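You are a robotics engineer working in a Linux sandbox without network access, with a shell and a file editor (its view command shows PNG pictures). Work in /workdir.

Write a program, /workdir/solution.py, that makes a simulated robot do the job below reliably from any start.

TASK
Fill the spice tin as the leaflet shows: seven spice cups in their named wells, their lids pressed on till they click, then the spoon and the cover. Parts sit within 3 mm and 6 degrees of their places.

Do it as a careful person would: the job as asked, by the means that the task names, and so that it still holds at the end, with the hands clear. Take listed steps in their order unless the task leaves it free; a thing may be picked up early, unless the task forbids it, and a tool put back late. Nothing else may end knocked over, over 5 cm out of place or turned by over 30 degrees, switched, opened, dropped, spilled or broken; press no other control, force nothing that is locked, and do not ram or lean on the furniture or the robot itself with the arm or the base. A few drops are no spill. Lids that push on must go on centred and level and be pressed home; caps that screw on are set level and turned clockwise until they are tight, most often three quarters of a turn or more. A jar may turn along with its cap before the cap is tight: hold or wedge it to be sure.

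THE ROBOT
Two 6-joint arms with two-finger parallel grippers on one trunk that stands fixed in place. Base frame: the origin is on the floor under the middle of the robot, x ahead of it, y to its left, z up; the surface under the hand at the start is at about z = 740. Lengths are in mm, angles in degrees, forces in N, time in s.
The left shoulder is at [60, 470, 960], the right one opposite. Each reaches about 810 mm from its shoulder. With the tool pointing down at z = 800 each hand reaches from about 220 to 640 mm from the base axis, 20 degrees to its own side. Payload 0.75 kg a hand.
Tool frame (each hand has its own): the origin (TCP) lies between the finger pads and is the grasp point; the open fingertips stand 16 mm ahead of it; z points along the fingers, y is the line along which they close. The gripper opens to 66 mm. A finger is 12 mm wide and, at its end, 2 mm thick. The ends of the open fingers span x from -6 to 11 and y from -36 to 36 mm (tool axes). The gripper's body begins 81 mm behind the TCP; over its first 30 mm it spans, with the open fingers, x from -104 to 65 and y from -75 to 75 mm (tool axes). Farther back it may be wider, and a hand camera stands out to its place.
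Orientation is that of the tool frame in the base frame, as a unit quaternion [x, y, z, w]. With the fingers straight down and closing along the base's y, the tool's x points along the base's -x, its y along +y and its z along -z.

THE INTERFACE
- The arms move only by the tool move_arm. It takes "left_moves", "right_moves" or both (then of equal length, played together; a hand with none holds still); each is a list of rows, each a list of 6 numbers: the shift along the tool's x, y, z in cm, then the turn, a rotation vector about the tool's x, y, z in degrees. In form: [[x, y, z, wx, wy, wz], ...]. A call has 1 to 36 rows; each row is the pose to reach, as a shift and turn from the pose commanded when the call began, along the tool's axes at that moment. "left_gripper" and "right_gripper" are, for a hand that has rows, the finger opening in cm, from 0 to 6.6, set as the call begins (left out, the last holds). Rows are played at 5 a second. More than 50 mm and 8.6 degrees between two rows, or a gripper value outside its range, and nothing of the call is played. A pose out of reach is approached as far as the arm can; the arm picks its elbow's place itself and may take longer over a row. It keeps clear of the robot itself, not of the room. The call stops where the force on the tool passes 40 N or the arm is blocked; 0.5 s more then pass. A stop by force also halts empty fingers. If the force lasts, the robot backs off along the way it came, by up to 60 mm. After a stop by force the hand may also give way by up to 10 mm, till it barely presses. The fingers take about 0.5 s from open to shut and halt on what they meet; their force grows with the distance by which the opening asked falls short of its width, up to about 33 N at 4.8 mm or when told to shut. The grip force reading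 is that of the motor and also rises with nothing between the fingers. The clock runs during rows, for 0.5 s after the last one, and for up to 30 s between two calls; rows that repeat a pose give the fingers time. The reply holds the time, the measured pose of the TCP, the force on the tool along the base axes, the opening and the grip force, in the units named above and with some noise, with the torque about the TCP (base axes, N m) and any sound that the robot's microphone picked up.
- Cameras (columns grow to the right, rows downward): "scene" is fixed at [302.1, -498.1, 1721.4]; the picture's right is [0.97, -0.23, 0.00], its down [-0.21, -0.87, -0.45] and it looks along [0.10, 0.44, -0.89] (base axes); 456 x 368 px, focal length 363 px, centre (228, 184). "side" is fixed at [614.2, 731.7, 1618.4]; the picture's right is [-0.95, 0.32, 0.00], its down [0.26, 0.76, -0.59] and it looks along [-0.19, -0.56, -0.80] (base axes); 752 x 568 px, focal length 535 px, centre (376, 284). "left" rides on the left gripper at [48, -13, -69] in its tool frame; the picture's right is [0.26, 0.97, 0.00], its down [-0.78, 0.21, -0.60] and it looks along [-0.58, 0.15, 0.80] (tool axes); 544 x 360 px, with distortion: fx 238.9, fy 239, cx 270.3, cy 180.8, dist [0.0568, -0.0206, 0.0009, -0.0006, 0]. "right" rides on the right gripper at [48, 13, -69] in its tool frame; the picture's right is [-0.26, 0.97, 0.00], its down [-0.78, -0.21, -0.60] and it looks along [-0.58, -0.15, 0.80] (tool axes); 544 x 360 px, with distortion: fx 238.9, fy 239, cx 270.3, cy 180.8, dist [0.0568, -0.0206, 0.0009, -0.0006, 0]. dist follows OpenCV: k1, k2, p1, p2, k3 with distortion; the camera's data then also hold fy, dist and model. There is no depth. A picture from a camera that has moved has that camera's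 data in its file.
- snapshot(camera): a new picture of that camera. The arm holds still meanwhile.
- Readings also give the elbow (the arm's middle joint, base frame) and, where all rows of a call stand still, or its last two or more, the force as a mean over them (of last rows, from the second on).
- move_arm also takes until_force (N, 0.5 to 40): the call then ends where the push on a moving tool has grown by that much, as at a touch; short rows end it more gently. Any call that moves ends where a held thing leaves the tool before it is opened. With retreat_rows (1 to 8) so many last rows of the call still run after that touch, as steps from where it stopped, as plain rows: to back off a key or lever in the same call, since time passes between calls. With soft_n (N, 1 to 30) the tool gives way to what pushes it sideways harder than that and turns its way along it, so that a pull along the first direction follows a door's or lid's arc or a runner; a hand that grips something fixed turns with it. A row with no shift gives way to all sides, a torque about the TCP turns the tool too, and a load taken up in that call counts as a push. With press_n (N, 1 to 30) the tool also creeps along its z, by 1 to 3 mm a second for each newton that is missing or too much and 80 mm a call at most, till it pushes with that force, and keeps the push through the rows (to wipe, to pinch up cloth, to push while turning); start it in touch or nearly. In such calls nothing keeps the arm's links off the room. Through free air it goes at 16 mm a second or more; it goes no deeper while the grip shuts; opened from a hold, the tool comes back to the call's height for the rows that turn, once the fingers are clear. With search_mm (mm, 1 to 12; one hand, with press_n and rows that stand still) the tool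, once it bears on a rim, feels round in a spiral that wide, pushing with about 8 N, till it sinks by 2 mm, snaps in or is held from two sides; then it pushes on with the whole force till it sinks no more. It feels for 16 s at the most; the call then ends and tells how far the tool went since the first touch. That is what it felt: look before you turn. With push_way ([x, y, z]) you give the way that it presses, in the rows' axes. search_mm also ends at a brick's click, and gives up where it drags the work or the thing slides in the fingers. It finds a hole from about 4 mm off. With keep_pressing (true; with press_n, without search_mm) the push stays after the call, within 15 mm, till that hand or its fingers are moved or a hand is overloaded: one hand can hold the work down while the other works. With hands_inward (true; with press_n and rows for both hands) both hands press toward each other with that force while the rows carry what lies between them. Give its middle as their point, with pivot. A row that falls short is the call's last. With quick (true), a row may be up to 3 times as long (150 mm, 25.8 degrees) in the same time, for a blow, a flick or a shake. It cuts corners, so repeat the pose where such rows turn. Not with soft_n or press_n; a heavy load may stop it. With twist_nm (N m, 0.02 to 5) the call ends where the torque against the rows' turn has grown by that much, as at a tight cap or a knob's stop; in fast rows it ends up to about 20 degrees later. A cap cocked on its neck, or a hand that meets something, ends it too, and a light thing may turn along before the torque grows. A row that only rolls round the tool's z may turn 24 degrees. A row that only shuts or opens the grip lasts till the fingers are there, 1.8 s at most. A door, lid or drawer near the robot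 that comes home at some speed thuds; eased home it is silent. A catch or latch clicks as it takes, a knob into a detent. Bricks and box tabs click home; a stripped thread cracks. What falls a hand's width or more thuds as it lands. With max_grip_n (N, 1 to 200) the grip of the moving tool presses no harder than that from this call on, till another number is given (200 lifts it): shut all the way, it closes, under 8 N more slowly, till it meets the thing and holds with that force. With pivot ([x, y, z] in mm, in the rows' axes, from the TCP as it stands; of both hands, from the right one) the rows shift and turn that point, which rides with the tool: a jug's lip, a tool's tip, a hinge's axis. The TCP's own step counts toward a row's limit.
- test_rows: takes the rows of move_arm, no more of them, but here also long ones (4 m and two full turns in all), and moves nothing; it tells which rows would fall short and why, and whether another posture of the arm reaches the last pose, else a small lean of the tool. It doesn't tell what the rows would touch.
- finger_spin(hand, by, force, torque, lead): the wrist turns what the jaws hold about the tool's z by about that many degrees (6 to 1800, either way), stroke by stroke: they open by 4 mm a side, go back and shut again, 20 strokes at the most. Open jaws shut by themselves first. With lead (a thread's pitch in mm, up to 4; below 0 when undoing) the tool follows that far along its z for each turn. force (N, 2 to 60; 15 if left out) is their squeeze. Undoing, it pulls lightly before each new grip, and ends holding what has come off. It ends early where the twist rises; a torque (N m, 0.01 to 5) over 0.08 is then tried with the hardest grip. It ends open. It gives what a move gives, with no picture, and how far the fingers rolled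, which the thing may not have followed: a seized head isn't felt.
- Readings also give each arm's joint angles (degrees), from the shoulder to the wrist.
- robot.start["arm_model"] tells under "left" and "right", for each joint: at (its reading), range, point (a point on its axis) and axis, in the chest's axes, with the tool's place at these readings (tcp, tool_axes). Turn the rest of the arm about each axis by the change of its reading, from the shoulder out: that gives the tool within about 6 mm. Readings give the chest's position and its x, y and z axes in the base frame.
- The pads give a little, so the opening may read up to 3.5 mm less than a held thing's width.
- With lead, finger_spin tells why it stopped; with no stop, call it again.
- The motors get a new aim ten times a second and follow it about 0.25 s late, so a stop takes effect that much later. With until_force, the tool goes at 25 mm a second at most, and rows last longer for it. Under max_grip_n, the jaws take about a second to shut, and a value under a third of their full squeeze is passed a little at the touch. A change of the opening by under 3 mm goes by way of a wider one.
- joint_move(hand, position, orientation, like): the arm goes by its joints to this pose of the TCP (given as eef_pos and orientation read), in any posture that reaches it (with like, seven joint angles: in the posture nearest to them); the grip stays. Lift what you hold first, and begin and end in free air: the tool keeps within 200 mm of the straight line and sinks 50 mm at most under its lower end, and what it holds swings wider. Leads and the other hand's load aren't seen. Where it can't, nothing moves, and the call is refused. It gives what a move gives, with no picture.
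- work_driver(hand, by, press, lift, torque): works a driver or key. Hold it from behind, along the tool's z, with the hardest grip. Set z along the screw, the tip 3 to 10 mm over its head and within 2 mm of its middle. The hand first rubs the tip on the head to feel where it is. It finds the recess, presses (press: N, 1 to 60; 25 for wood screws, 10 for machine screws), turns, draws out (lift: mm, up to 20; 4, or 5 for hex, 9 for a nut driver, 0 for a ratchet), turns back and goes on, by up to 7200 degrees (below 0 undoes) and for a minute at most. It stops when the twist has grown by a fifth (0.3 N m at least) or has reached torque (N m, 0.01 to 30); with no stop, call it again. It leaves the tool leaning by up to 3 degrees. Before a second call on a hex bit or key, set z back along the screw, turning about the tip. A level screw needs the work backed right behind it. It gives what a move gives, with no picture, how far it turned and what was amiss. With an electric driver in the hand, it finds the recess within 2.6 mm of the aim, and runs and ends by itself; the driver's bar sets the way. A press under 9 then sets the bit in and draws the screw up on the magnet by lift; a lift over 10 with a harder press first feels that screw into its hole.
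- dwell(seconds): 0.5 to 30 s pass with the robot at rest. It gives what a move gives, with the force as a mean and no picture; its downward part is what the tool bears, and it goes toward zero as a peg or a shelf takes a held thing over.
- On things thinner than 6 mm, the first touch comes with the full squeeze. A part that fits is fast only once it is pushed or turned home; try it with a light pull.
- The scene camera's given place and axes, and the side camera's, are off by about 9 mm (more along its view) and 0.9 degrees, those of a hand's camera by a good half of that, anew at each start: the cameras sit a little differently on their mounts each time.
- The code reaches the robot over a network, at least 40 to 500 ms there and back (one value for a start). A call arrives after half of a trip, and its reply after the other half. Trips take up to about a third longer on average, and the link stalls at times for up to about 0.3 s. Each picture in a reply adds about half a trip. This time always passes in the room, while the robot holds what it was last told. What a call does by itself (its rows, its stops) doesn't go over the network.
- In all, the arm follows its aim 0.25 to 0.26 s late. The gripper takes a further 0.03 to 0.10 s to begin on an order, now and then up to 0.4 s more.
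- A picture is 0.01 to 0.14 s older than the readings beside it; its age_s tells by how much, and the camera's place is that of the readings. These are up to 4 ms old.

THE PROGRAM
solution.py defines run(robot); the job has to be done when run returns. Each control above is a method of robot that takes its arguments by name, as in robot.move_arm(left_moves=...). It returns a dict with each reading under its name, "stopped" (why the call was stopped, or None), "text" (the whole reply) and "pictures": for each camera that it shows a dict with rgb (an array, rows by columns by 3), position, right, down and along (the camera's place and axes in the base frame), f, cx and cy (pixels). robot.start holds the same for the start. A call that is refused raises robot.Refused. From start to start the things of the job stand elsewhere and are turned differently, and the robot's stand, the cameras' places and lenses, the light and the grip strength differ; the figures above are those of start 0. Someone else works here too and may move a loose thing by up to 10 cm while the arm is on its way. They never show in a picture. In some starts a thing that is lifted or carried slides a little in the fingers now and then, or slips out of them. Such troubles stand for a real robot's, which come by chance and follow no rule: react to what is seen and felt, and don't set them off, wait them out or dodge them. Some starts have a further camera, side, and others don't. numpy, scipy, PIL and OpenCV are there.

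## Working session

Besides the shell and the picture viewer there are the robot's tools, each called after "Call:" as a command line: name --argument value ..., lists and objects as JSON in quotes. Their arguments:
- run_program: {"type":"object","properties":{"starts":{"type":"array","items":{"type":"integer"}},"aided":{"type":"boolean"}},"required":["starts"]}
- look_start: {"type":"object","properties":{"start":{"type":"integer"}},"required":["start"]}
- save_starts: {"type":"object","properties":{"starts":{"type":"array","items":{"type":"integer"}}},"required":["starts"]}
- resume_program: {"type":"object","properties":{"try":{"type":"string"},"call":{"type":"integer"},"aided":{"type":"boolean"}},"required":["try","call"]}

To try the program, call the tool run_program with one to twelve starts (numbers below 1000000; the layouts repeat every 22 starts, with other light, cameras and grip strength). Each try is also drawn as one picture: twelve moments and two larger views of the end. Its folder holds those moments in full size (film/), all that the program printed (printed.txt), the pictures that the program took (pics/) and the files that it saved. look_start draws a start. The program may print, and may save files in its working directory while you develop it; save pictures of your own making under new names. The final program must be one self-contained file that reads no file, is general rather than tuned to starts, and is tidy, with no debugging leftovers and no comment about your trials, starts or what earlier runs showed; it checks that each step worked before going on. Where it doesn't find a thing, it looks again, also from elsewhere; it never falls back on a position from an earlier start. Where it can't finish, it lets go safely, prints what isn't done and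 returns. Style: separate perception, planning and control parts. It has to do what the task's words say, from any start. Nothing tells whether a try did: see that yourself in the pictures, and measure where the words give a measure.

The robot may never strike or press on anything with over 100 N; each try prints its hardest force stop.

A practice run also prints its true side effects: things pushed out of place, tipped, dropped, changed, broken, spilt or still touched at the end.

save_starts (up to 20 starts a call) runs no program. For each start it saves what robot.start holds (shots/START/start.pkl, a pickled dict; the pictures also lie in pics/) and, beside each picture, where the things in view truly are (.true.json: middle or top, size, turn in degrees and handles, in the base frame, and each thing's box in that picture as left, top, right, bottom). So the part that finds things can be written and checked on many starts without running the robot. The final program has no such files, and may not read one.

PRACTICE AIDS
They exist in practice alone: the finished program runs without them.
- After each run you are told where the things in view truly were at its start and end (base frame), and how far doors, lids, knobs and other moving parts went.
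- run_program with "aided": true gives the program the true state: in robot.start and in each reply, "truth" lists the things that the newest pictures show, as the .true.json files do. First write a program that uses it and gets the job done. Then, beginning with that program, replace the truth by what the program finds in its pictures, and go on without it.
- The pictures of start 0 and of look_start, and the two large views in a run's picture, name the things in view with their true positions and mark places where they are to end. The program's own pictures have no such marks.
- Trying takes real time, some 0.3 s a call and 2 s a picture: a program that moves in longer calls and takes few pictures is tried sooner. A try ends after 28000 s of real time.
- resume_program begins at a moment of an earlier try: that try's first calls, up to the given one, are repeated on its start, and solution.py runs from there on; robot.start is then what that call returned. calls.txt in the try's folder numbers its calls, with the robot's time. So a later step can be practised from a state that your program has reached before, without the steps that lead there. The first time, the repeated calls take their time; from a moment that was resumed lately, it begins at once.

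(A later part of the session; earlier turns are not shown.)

View /workdir/tmp/a200.png

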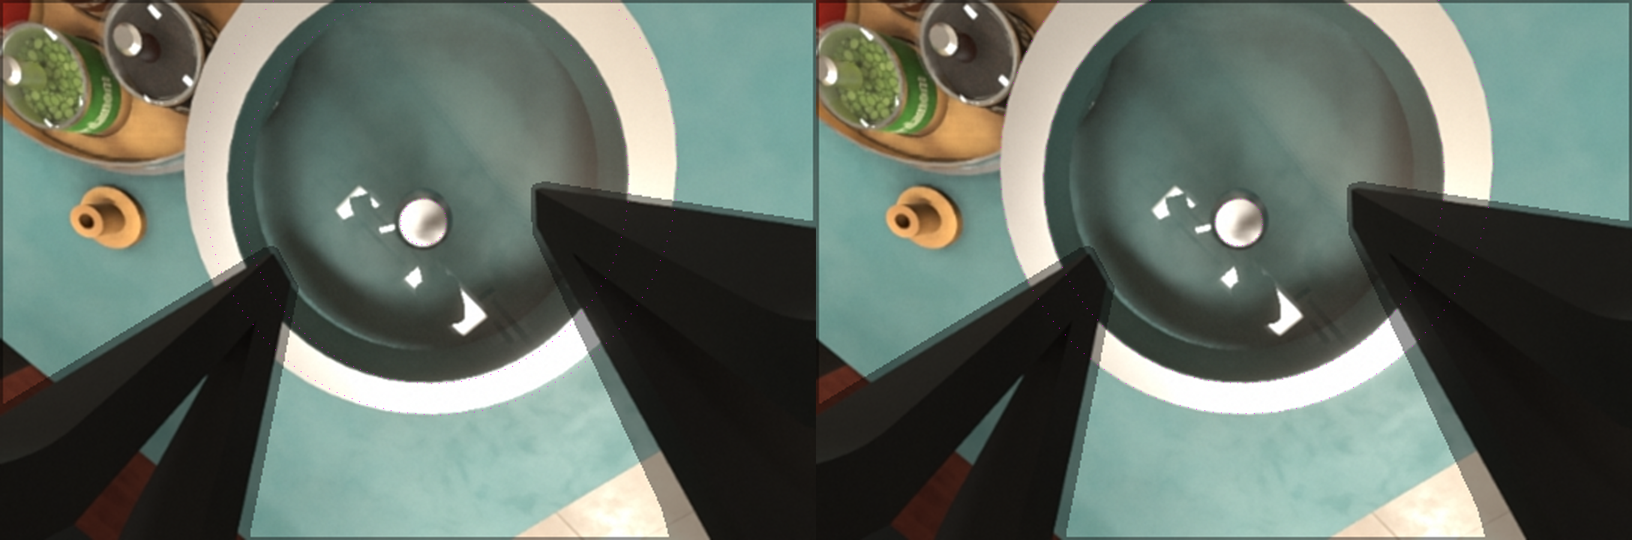

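```bash
cd /workdir && wc -l src/* && diff -r src tmp/src_036 && echo same
```

```text
   15 src/00_head.py
  153 src/10_kin.py
   88 src/15_shapes.py
   93 src/20_view.py
  116 src/25_fit.py
  143 src/30_tin.py
  184 src/35_spot.py
  140 src/40_world.py
  113 src/50_paths.py
  289 src/55_plan.py
  152 src/60_arm.py
  119 src/65_scout.py
  316 src/70_job.py
 1921 total
same
```

```bash
cd /workdir && cat src/00_head.py src/35_spot.py
```

```text
"""Fills the spice tin as its leaflet shows: seven cups, their lids, the spoon, the cover.

Lengths are in mm and angles in radians, unless a name says otherwise. Heights of things are counted from the table.
"""
import copy
import itertools
from collections import namedtuple
from dataclasses import dataclass

import cv2
import numpy as np
from scipy.ndimage import gaussian_filter1d, maximum_filter
from scipy.optimize import least_squares, linear_sum_assignment
from scipy.spatial.transform import Rotation



# ======================================================================================================================
# Perception: the loose parts
# ======================================================================================================================

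SPICE_COLOURS = {"garam masala": (118, 77, 56), "cardamom": (118, 130, 66), "chilli": (179, 63, 48),
                 "turmeric": (223, 159, 46), "mace": (202, 110, 53), "coriander": (175, 139, 83),
                 "mustard": (72, 59, 54), "black salt": (200, 150, 152), "poppy seed": (222, 207, 174)}
NO_SPICE = 0.33      # the misfit beyond which a cup's content is not that spice

Spot = namedtuple("Spot", "score point")


def tint_at(views, points):
    """The typical tint at the points, over the views that show them."""
    shown = [sample(v.image, v.project(points))[plain_sight(v, points, v.free, 1.3)] for v in views]
    return np.median(tint(np.vstack(shown)), axis=0) if sum(map(len, shown)) else np.zeros(3)


def plain_sight(view, points, free, slant=0.9):
    """Which points a view shows uncovered and from well above."""
    rays = view.camera.p - points
    return (sample(free, view.project(points)) > 0.99) & (norm(rays[..., :2]) < slant * rays[..., 2])


class Table:
    """The table top: its tint in each hand's camera, and its outline."""

    def __init__(self, tints, views, centre):
        self.tints, self.grid = tints, plan_grid(centre, 800, 8.0)
        seen = np.array([plain_sight(view, self.grid, view.free, 1.3) for view in views])
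        bare = np.array([sample(self.bare(view), view.project(self.grid)) for view in views])
        self.seen, self.bare_share = seen.any(0), np.sum(bare * seen, 0) / np.maximum(seen.sum(0), 1)
        points = self.grid[largest_patch(self.bare_share > 0.5)]
        self.outline = points[cv2.convexHull(points[:, :2].astype(np.float32), returnPoints=False).ravel()]

    def bare(self, view):
        """How much each pixel looks like the table, from 0 to 1. Sheen may pale the table part of the way to grey."""
        own = self.tints[view.calibration.hand][:2]
        paler, change = -unit(own), tint(cv2.GaussianBlur(view.image, (0, 0), 0.7))[..., :2] - own
        off = np.maximum(change @ paler, abs(change @ [paler[1], -paler[0]]))
        return np.clip((0.2 - off) / 0.06, 0, 1).astype(np.float32)

    def backs(self, view, grid):
        """Which points of a level grid the view shows against the table."""
        corners = sight_line(self.outline, view.camera.p, grid[0, 0, 2]) - grid[0, 0]
        corners = np.round(corners[:, 1::-1] / (grid[1, 0, 0] - grid[0, 0, 0])).astype(np.int32)
        return cv2.fillPoly(np.zeros(grid.shape[:2], np.float32), [corners], 1)

    def from_edge(self, point):
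        return cv2.pointPolygonTest(self.outline[:, :2].astype(np.float32), (float(point[0]), float(point[1])), True)


def spot(view, shape, table, around, reach, least=0.2):
    """The places within `reach` of a point where the view seems to show this shape standing on the table."""
    cell = np.clip(norm(view.camera.p - at_height(around, shape.rings[0][1])) / 260, 0.6, 1.3)
    cell *= 1.8 if shape is COVER else 1
    grid, bare = plan_grid(around, reach + shape.radius + 25, cell), table.bare(view) * view.free
    score = ring_map(view, grid, shape.rings, view.free)
    for inner, outer, height, against, in_favour in shape.patches:
        pixels = view.project(grid + UP * height)
        counts = table.backs(view, grid + UP * height) if in_favour > against else 1
        seen, share = (disc_mean(sample(image, pixels) * counts, outer / cell, inner / cell)
                       for image in (view.free, bare))
        score = score * np.clip((share / np.maximum(seen, 0.01) - against) / (in_favour - against), 0, 1)
    rays = view.camera.p - grid
    score *= (norm((grid - around)[..., :2]) < reach) & (norm(rays[..., :2]) < 1.1 * rays[..., 2])
    peaks = (score > least) & (score == maximum_filter(score, int(12 / cell)))
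    points = grid[peaks]
    scores = score[peaks] * [min(0.6 + table.from_edge(point) / 25, 1) for point in points]
    return sorted((s for s in map(Spot, scores, points) if s.score > least), key=lambda s: -s.score)


def spot_in_all(views, shape, table):
    """The places that the views agree on, the surest first."""
    seen = [spot(v, shape, table, v.camera.p, v.camera.p[2] - TABLE) for v in views]
    rated, kept = [], []
    for candidate in itertools.chain(*seen):
        outline = candidate.point + circles(shape.rings)[:, 0]
        votes = [max([s.score for s in spots if norm(s.point - candidate.point) < 9], default=0) for spots in seen]
        voters = sum(vote > 0 or plain_sight(v, outline, v.free).mean() > 0.9 for v, vote in zip(views, votes))
        rated.append(Spot((sum(votes) + 0.3 * candidate.score) / (voters + 0.8), candidate.point))
    for candidate in sorted(rated, key=lambda s: -s.score):
        if all(norm(candidate.point - other.point) > 1.7 * shape.radius for other in kept):
            kept.append(candidate)
    return kept


def spice_misfits(views, foot):
    """How unlike each of the spices a cup's content looks, allowing for uneven light and for sheen."""
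    surface = foot + np.vstack([ring(30) * radius for radius in (5, 9, 12, 15, 18, 20)]) + UP * 38
    light, sheen = (a.reshape(-1, 1) for a in np.meshgrid(np.linspace(-0.4, 0.4, 9), np.linspace(0, 140, 8)))
    looks = np.exp(light[..., None]) * np.hypot(list(SPICE_COLOURS.values()), sheen[..., None])
    misfits = []
    for view in views:
        shown = sample(view.image, view.project(surface))[plain_sight(view, surface, view.free, 1.3)]
        if len(shown) > len(surface) / 3:
            off = norm(tint(view.exposed(looks)) - tint(least_pale(shown, 20)))
            misfits.append(np.hypot(off, np.hypot(light / 2, sheen / 1250)).min(0))
    return dict(zip(SPICE_COLOURS, np.mean(misfits or [np.ones(len(SPICE_COLOURS))], axis=0)))


def fit_part(view, shape, foot, reach, rises=(0,), doubt=spread(2, 2, 0.01), free=None):
    """Fits an upright part whose foot is within `reach` of a point, and higher by about one of the `rises`."""
    free = view.free if free is None else free
    size = max(radius for radius, _ in shape.rings)
    grid = plan_grid(foot, reach + size + 4, 0.5 + size / 200) + UP * (foot[2] - TABLE)
    scores = np.array([ring_map(view, grid + UP * rise, shape.rings, free) for rise in rises])
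    k, i, j = np.unravel_index(np.argmax(np.where(norm(grid - foot) <= reach, scores, -9)), scores.shape)
    return fit_edges(view, circles(shape.rings), Pose(grid[i, j] + UP * rises[k]), doubt, free, (1.5, 1, 0.6, 0.4))


def pinpoint(view, shape, foot, within):
    """Just where a part stands, if that is near a point; or None."""
    fit = fit_part(view, shape._replace(rings=shape.rings + shape.faint_rings), foot, 40, doubt=spread(3, 1, 0.01))
    return np.r_[fit.pose.p[:2], foot[2]] if fit.support > 0.3 and norm(fit.pose.p - foot) < within else None


def spot_fallen_cup(views, colour, table, grid, vacant):
    """Seeks a cup on its side where a plan grid is vacant, by the label round its upper half and the steel below.

    Gives the level pose under its middle, with x toward its mouth; or None.
    """
    images, marks = [], []
    for view in views:
        grey = tint(view.exposed(STEEL_COLOUR))
        way = tint(view.exposed(colour)) - grey
        label = np.clip(3 * (tint(view.image) - grey) @ way / (way @ way) - 1, 0, 1)
        images.append(np.dstack([label, 1 - label]) * (1 - table.bare(view))[..., None])

    def label_and_steel(height):
        points = grid + UP * height
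        seen = np.array([plain_sight(view, points, view.free) * table.backs(view, points) for view in views])[..., None]
        shown = np.array([sample(image, view.project(points)) for image, view in zip(images, views)])
        return np.moveaxis(np.sum(shown * seen, 0) / np.maximum(seen.sum(0), 1), -1, 0) * vacant

    for around in np.arange(-60, 61, 20) * DEG:
        label, steel = label_and_steel(CUP.radius * (1 + np.cos(around)))
        strips = (((1, 4, 14, 17), label - steel / 2), ((-5,), steel - label), ((-11, -18), steel / 2),
                  ((-26,), -(label + steel) / 2))
        marks += [([x, CUP.radius * np.sin(around), 0], scores) for along, scores in strips for x in along]
    beside = -sum(label_and_steel(CUP.radius)) / 2
    marks += [([x, y, 0], beside) for x in range(-16, 17, 8) for y in (-33, 33)]
    match, pose = best_placing(grid, marks, np.arange(0, 360, 5) * DEG)
    return pose if match > 17 else None


def bowl_bearing(view, foot):
    """The way that the spoon's bowl is widest, from a view straight down on it and its wooden stand."""
    grid = plan_grid(foot, 21, 0.5) + UP * 6
    wood = tint_at([view], foot + ring(40) * 19.5 + UP * 6)
    steel = tint(sample(view.image, view.project(grid)))[..., :2].sum(-1) < 0.45 * wood[:2].sum()
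    points = grid[largest_patch(steel & (norm((grid - foot)[..., :2]) < 20))][:, :2]
    return bearing(np.linalg.eigh(np.cov(points.T))[1][:, 1]) if len(points) > 200 else None


def socket_is_filled(view, tin):
    """The empty socket's hole is much darker than its brim."""
    hole, brim = (np.median(sample(view.image, view.project(tin(SOCKET + ring(24) * radius + UP * 39))).mean(-1))
                  for radius in (2.5, 7))
    return hole > 0.65 * brim


def seen_past(view, shape, part):
    """The pixels that a held part leaves free. Lids and the cover are mostly of glass."""
    pose, knob = view.tool @ part, shape.solids[-1]
    if shape is COVER:
        window = view.free - view.without(pose(ring(40) * 93 + UP * 70))
        return window * view.without(pose(cylinder(knob[0], 24) + UP * 70))
    return view.without(pose(cylinder(knob[0] + 1, knob[1])))


def fit_held(view, shape, part):
    """Measures anew the pose of a part in the fingers (in the tool frame), as it may slide or swivel between them."""
    if shape is SPOON:
        return part
    top = UP * shape.height
    foot = (view.tool @ part)(top) - top
    if shape is LID:      # its knob stands clear of the fingers, but is too small to show a height or a tilt
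        fit = fit_part(view, shape, foot, 4, doubt=spread(3, 0.01, 0.01), free=np.ones_like(view.free))
    else:
        fit = fit_part(view, shape, foot, 6, rises=(-9, -6, -3, 0, 3), doubt=spread(3, 3, 5))
    return view.tool.inverse() @ fit.pose if fit.support > 0.5 else part
```

```bash
cd /workdir && cat src/15_shapes.py src/25_fit.py src/40_world.py
```

```text
# ======================================================================================================================
# The shapes of the hand and of the parts
# ======================================================================================================================

def finger_slice(z):
    """Points round a finger's cross-section, in the tool frame, with y counted outward from its pad."""
    half_width, thickness = 6 + (16 - z) * 0.215, 2 + (16 - z) * 0.41
    return [[3 + k * half_width, y, z] for k in (-1, 0, 1) for y in (0, thickness)]


FINGER_ROOT = [[x, y, z] for x, y in ((-24, 0), (-24, 24), (24, 1), (30, 4), (30, 24)) for z in (-48, -60)]
FINGER_PARTS = (np.array(finger_slice(16) + finger_slice(-40)), np.array(finger_slice(-40) + FINGER_ROOT))
FINGER = np.array(sum((finger_slice(z) for z in (16, 12, 8, 4, 0, -5, -10, -18, -28, -40)), FINGER_ROOT))
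HAND_BODY = np.array([[x, y, z] for x, z in ((-99, -96), (-108, -117), (-60, -113)) for y in (-21, 0, 21)]
                     + [[x, y, -81] for x in (-35, 0, 35) for y in (-75, -50, -25, 0, 25, 50, 75)]
                     + [[65, y, z] for y in (-35, 0, 35) for z in (-60, -100)], float)


def finger_edges(opening):
    """The four straight edges that outline the open fingers in the hand's camera."""
    lines = [np.linspace(*ends, 26) + [0, opening / 2, 0]
             for ends in (([9.0, 3.1, 12], [14.85, 18.9, -20]), ([-3.4, 0.15, 8], [-15.35, 3.45, -25]))]
    return np.vstack([np.stack([line[:-1], line[1:]], axis=1) * [1, side, 1] for line in lines for side in (-1, 1)])


def hand_points(opening):
    finger = FINGER + [0, opening / 2, 0]
    return np.vstack([finger, finger * [1, -1, 1], HAND_BODY])


def circle(radius, height, centre=(0, 0, 0)):
    """The edge of a level circle, as pairs of points close together."""
    outward = ring(int(np.clip(radius * 1.5, 28, 150)))
    points = centre + outward * radius + UP * height
    return np.stack([points, points + 0.1 * np.cross(UP, outward)], axis=1)


def circles(rings, centre=(0, 0, 0)):
    return np.vstack([circle(radius, height, centre) for radius, height in rings])


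def cylinder(radius, height):
    return np.vstack([ring(24) * radius, ring(24) * radius + UP * height])


# The wells in the leaflet's order, in the tin's frame, and the colours of their labels.
WELLS = {"garam masala": np.zeros(3), "cardamom": 68 * heading(120 * DEG), "chilli": 68 * heading(60 * DEG),
         "turmeric": 68 * heading(0), "mace": 68 * heading(300 * DEG), "coriander": 68 * heading(240 * DEG),
         "mustard": 68 * heading(180 * DEG)}
LABEL_COLOURS = {"garam masala": (138, 86, 65), "cardamom": (95, 148, 74), "chilli": (211, 72, 60),
                 "turmeric": (244, 198, 73), "mace": (240, 137, 73), "coriander": (217, 186, 135),
                 "mustard": (68, 62, 58)}
WOOD_COLOUR, STEEL_COLOUR = (192, 144, 95), (185, 175, 170)
SOCKET = np.array([0.0, -89.0, 0.0])
LABEL_RADIUS, WELL_RADIUS, WELL_FLOOR, WELL_TOP = 25.6, 27.5, 4.0, 16.0
WELL_RINGS = ((WELL_RADIUS, WELL_TOP), (28.8, 17.8))
RIM_RINGS = ((108.7, 27.8), (110.9, 28.4))
SOCKET_RINGS = ((5.0, 38.7), (9.0, 40.0))

TIN_RADIUS, RIM_RADIUS, TRAY_TOP, LID_SEAT = 116.0, 109.8, 18.0, 41.0

# How a part is held: the fingertips' height over its foot, how far behind the tips its middle lies, the openings to
# reach round it and to let it go, the squeeze (N), the openings that mean it is held, and its weight (N).
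Grip = namedtuple("Grip", "tip depth wide loose squeeze held weight")

# A round part. `solids` are the (radius, height) of cylinders that enclose it, `rings` those of its plain edges and
# `faint_rings` those of its edges of glass. Each of the `patches` (inner radius, outer radius, height, a, b) speaks
# against the part where the share a of it looks like the table, and for it at the share b. The spoon is found by its
# stand, and measured from the stand's foot.
Shape = namedtuple("Shape", "radius height grip solids rings faint_rings patches", defaults=[()] * 4)
CUP = Shape(26.5, 42, solids=((26.5, 42),), rings=((24, 42), (26.5, 42)),
            patches=((-1, 17, 38, 0.5, 0.1), (40, 50, 20, 0.1, 0.35)),
            grip=Grip(tip=26, depth=7, wide=66, loose=59, squeeze=24, held=(47, 55), weight=0.5))
FAR_CUP = CUP._replace(grip=CUP.grip._replace(wide=63, squeeze=10, held=(44, 55)))
FALLEN_CUP = Shape(34, 53, grip=Grip(tip=18, depth=7, wide=66, loose=66, squeeze=24, held=(36, 55), weight=0.5))
LID = Shape(27, 23, solids=((27, 8), (7.5, 23)), rings=((5.1, 23), (7, 20.5)), faint_rings=((23, 4.5), (26.8, 7.5)),
            patches=((-1, 4, 23, 0.6, 0.15), (10, 22, 15, 0.2, 0.65), (30, 38, 0, 0.3, 0.7)),
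            grip=Grip(tip=8.5, depth=4.5, wide=34, loose=26, squeeze=26, held=(10.5, 15.5), weight=0.1))
SPOON = Shape(22, 62, solids=((11, 62),), rings=((22, 6),),
              patches=((13, 20, 6, 0.6, 0.2), (26, 32, 3, 0.3, 0.7)),
              grip=Grip(tip=40, depth=7, wide=38, loose=30, squeeze=20, held=(4, 23), weight=0.1))
STAND = SPOON._replace(height=25, solids=((22, 6), (11, 25)))
COVER = Shape(116, 94, solids=((116, 70), (13, 94)), rings=((95, 70), (115.8, 69.5), (10, 94)),
              patches=((99, 112, 70, 0.7, 0.3),),
              grip=Grip(tip=74, depth=8, wide=50, loose=42, squeeze=200, held=(21, 29), weight=3.0))
RIM = Shape(1.2, 28.4, grip=Grip(tip=20.5, depth=2, wide=16, loose=16, squeeze=200, held=(-1, 6), weight=0))


# ======================================================================================================================
# Perception: fitting a known shape to the edges in a picture
# ======================================================================================================================

Fit = namedtuple("Fit", "pose support seen information")


def tint(colours):
    """Colour coordinates that hardly change with the brightness of the light."""
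    log = np.log(np.asarray(colours, np.float32) + 12)
    return np.stack([log[..., 0] - log[..., 1], log[..., 1] - log[..., 2], 0.35 * log.mean(-1)], axis=-1)


def colour_shares(image, colours):
    """For each of the colours, how surely each pixel shows it rather than another of them, or none."""
    tints = tint(image)
    odds = np.array([np.exp(-(norm(tints - tint(colour)) / 0.14) ** 2) for colour in colours])
    return odds / (odds.sum(0) + 0.002)


def disc_mean(image, radius, hole=-1):
    """The mean over a disc, or over a ring, round each pixel."""
    steps = np.arange(-int(radius), int(radius) + 1)
    distance = np.hypot(*np.meshgrid(steps, steps))
    kernel = ((distance <= radius) & (distance > hole)).astype(np.float32)
    return cv2.filter2D(image.astype(np.float32), -1, kernel / kernel.sum())


def largest_patch(mask):
    _, labels = cv2.connectedComponents(cv2.morphologyEx(mask.astype(np.uint8), cv2.MORPH_OPEN, np.ones((3, 3))))
    return labels == 1 + np.argmax(np.bincount(labels.ravel(), minlength=2)[1:])


def spread(level, height, tilt_degrees, turn_degrees=0.01):
    """How far a pose may be off, in each of its six ways."""
    return np.array([level, level, height, tilt_degrees * DEG, tilt_degrees * DEG, turn_degrees * DEG])


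def nearest_edges(view, edges, free, scale):
    """Seeks each expected edge along its normal. Gives the pixels found, the normals and a weight (-1: covered)."""
    pixels = view.project(edges)
    along, pixels = unit(pixels[:, 1] - pixels[:, 0]), pixels[:, 0]
    across = along[:, ::-1] * [-1, 1]
    reach = np.ceil(3 + 2.5 * scale)
    offsets = np.arange(-reach, reach + 0.1, 0.5)
    places = pixels[:, None] + across[:, None] * offsets[:, None]
    colours = sum(sample(view.image, places + k * along[:, None]) for k in (-1, 0, 1)) / 3
    slope = 2 * norm(gaussian_filter1d(colours, 1.1, axis=1, order=1))
    before, peak, after = slope[:, :-2], slope[:, 1:-1], slope[:, 2:]
    found = offsets[1:-1] + 0.25 * np.clip((before - after) / np.minimum(before - 2 * peak + after, -1e-6), -1, 1)
    strength = np.where((peak > before) & (peak >= after) & (peak > 3), peak, 0)
    best = np.arange(len(edges)), np.argmax(strength * np.exp(-(found / (2.8 * scale)) ** 2), axis=1)
    weight = np.where(sample(free, places).min(1) > 0.99, np.minimum(strength[best] / 15, 1), -1)
    return pixels + across * found[best][:, None], across, weight


def fit_edges(view, edges, guess, doubt, free=None, scales=(1.2, 0.8, 0.5, 0.4)):
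    """The pose near `guess` at which a shape's edges lie on those of the picture. `doubt` is a spread.

    Also tells which share of the edges can be seen, and which share of those was found.
    """
    x, prior, free = np.zeros(6), np.diag(doubt ** -2.0), view.free if free is None else free
    for scale in scales:
        pixels, across, weight = nearest_edges(view, guess.nudged(x)(edges), free, scale)

        def misses(nudge):
            return np.sum((view.project(guess.nudged(nudge)(edges[:, 0])) - pixels) * across, axis=1)

        J = slopes(misses, x)
        base = misses(x) - J @ x
        for _ in range(6):
            trust = np.maximum(weight, 0) / (1 + ((base + J @ x) / scale) ** 2) ** 2
            information = J.T @ (J * trust[:, None]) + prior
            x = -np.linalg.solve(information, J.T @ (trust * base))
    seen = weight >= 0
    found = (weight > 0) & (abs(base + J @ x) < 0.7)
    return Fit(guess.nudged(x), found.sum() / max(seen.sum(), 1), seen.mean(), information)


def plan_grid(centre, reach, cell):
    """Points of a square grid on the table, x along the first axis."""
    steps = np.arange(-round(reach / cell), round(reach / cell) + 1) * cell
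    x, y = np.meshgrid(centre[0] + steps, centre[1] + steps, indexing="ij")
    return np.dstack([x, y, np.full_like(x, TABLE)])


def sight_line(points, eye, height):
    """Where the lines from the points to the eye pass a level."""
    return points + (eye - points) * (height - points[..., 2:]) / (eye[2] - points[..., 2:])


def hidden_by(points, eye, foot, radius, height):
    """Which points an upright cylinder hides from the eye."""
    start, run = (points - foot)[..., :2], (sight_line(points, eye, foot[2] + height) - points)[..., :2]
    share = np.clip(-np.sum(start * run, -1) / np.maximum(np.sum(run * run, -1), 1e-9), 0, 1)
    return (points[..., 2] < foot[2] + height - 1) & (norm(start + run * share[..., None]) < radius)


def ring_map(view, grid, rings, free):
    """For each point of a plan grid, how plainly the picture has edges along these level circles round it (to 1)."""
    cell, total = grid[1, 0, 0] - grid[0, 0, 0], 0
    for radius, height in rings:
        pixels = view.project(grid + UP * height)
        plan = cv2.GaussianBlur(sample(view.image, pixels), (0, 0), 0.6)
        shown = cv2.erode(sample(free, pixels), np.ones((3, 3)))
        gx, gy = cv2.Sobel(plan, -1, 0, 1) / 8, cv2.Sobel(plan, -1, 1, 0) / 8
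        gain = shown / (cv2.blur(np.sum(gx * gx + gy * gy, -1), (5, 5)) + 12)
        steps = np.arange(-int(radius / cell) - 3, int(radius / cell) + 4)
        x, y = np.meshgrid(steps, steps, indexing="ij")
        band, angle = np.exp(-(np.hypot(x, y) - radius / cell) ** 2), 2 * np.arctan2(y, x)
        for field, pattern in ((gx * gx - gy * gy, np.cos(angle)), (2 * gx * gy, np.sin(angle))):
            kernel = band * pattern / band.sum()
            total = total + cv2.filter2D(field.sum(-1) * gain, -1, kernel, borderType=cv2.BORDER_CONSTANT)
    return total / len(rings)


# ======================================================================================================================
# Perception: what stands where
# ======================================================================================================================

@dataclass(eq=False)
class Thing:
    name: str
    shape: Shape
    foot: np.ndarray
    facing: float = None          # the bearing of the spoon's width, or of the mouth of a cup that has fallen over
    in_place: bool = False

    def __str__(self):
        return self.name + " cup" if self.shape is CUP else self.name


class World:
    """The table as last seen, and how far the tin is filled."""

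    def __init__(self):
        self.tin = None
        self.things = []              # those that stand on the table
        self.filled, self.lidded = [], []
        self.has_spoon = self.has_cover = False
        self.table = None
        self.leaflet = None           # the x of its lower edge and the y of its ends

    def all_of(self, shape):
        return [thing for thing in self.things if thing.shape is shape]

    def named(self, name):
        return next((thing for thing in self.things if thing.name == name), None)

    def missing(self):
        names = [name for name in [*WELLS, "spoon", "cover"] if not self.named(name)]
        return names + ["lid"] * (len(WELLS) - len(self.all_of(LID)))

    def undone(self):
        return (["the %s cup is not in its well" % name for name in WELLS if name not in self.filled]
                + ["the %s cup has no lid on" % name for name in WELLS if name not in self.lidded]
                + ["the spoon is not in its socket"] * (not self.has_spoon)
                + ["the cover is not on"] * (not self.has_cover))

    def room_at(self, points, but=None):
        """The distance from a point, or from each of many, to the nearest thing on the table."""
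        discs = [(self.tin.p, TIN_RADIUS)] + [(t.foot, t.shape.radius) for t in self.things if t is not but]
        return np.min([norm((points - foot)[..., :2]) - radius for foot, radius in discs], axis=0)

    def solids(self):
        """Upright rings (x, y, mean radius, half thickness, top) that enclose all that is on the table."""
        stacks = [(thing.foot, thing.shape.solids) for thing in self.things]
        stacks += [(self.tin.p, [(TIN_RADIUS, TRAY_TOP)]), (self.tin(SOCKET), [(10, 74 if self.has_spoon else 40)])]
        stacks += [(self.tin(WELLS[name] + UP * WELL_FLOOR), CUP.solids) for name in self.filled]
        stacks += [(self.tin(WELLS[name] + UP * LID_SEAT), LID.solids) for name in self.lidded]
        return np.array([[*foot[:2], 0, radius, foot[2] + height] for foot, stack in stacks for radius, height in stack]
                        + [[*self.tin.p[:2], RIM_RADIUS, RIM.radius, TABLE + RIM.height]])

    def take_up(self, thing):
        self.things.remove(thing)
        if thing.shape is SPOON and not self.named("stand"):
            self.things.append(Thing("stand", STAND, thing.foot))

    def set_down(self, thing, foot, in_place=False):
        """Unless it is in its place, the spoon is taken to be back in its stand."""
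        thing.foot, thing.in_place = foot, in_place
        if thing.shape is SPOON and not in_place:
            stand = self.named("stand")
            thing.foot, thing.facing = stand.foot, None
            self.things.remove(stand)
        if not in_place:
            self.things.append(thing)

    def take_stock(self, views, table_tints):
        """Finds the table, the parts and the leaflet in a set of views."""
        self.table, self.things = Table(table_tints, views, self.tin.p), []
        kinds = (("cover", COVER, 1, 0.35), ("other", CUP, 12, 0.45), ("spoon", SPOON, 1, 0.6), ("lid", LID, 7, 0.4))
        found = [(s.score, s.point, *kind) for kind in kinds for s in spot_in_all(views, kind[1], self.table)]
        for score, foot, name, shape, count, least in sorted(found, key=lambda f: (f[2] != "cover", -f[0])):
            if score > least and len(self.all_of(shape)) < count and self.room_at(foot) > shape.radius - 12:
                self.things.append(Thing(name, shape, foot))
        self.name_cups(views)
        self.find_leaflet()

    def name_cups(self, views):
        cups, names = self.all_of(CUP)[:len(SPICE_COLOURS)], list(SPICE_COLOURS)
        misfits = np.reshape([list(spice_misfits(views, cup.foot).values()) for cup in cups], (-1, len(names)))
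        for i, j in zip(*linear_sum_assignment(np.minimum(misfits, NO_SPICE))):
            if misfits[i, j] < min(NO_SPICE, misfits[i].min() + 0.06):
                cups[i].name = names[j]

    def find_leaflet(self):
        """It stands behind the tin, where no table shows."""
        grid = self.table.grid
        offset = grid - self.tin.p
        behind = (offset[..., 0] > TIN_RADIUS) & (offset[..., 0] < 300) & (abs(offset[..., 1]) < 400)
        for thing in self.things:
            behind &= norm(grid - thing.foot) > thing.shape.radius + 20
        paper = grid[largest_patch(behind & (self.table.bare_share < 0.2)) & self.table.seen]
        if len(paper) < 60:
            paper = self.tin.p + np.array([[150, -250, 0], [150, 250, 0]])
        front = paper[paper[:, 0] < paper[:, 0].min() + 70]
        self.leaflet = front[:, 0].min() - 4, front[:, 1].min() - 4, front[:, 1].max() + 4

    def sighting(self, thing, view, reach):
        """Where a view shows the thing, within `reach` of its last place; or None."""
        spots = spot(view, thing.shape, self.table, thing.foot, reach, least=0.35 if reach < 30 else 0.65)
        return next((s.point for s in spots if self.could_be(thing, s.point, [view])), None)

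    def locate(self, thing, views):
        """Tells whether the views show a thing anywhere, and takes note of where. A cup may have fallen over."""
        spots = spot_in_all(views, thing.shape, self.table)
        score, foot = next((s for s in spots if self.could_be(thing, s.point, views)), (0, None))
        if thing.shape is CUP and score < 0.55 and views:
            grid = plan_grid(thing.foot, 360, 2.0)
            pose = spot_fallen_cup(views, LABEL_COLOURS[thing.name], self.table, grid, self.room_at(grid, thing) > -3)
            if pose:
                thing.foot, thing.facing = pose.p, bearing(pose.R[:, 0])
                return True
        if score > 0.4:
            thing.foot, thing.facing = foot, None
        return score > 0.4

    def follow_changes(self, view):
        """Takes note of things that a view shows to have been moved."""
        for thing in self.things:
            in_sight = plain_sight(view, thing.foot + circles(thing.shape.rings)[:, 0], view.free).mean() > 0.6
            if in_sight and self.sighting(thing, view, 10) is None:
                foot = self.sighting(thing, view, 125)
                thing.foot = thing.foot if foot is None else foot

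    def could_be(self, thing, foot, views):
        """Whether a part of the thing's shape, seen at this place, is that very thing."""
        if self.room_at(foot, but=thing) < thing.shape.radius - 20:
            return False
        if thing.shape is not CUP:
            return True
        misfits = spice_misfits(views, foot)
        return min(self.all_of(CUP), key=lambda cup: misfits.get(cup.name, NO_SPICE)) is thing
```

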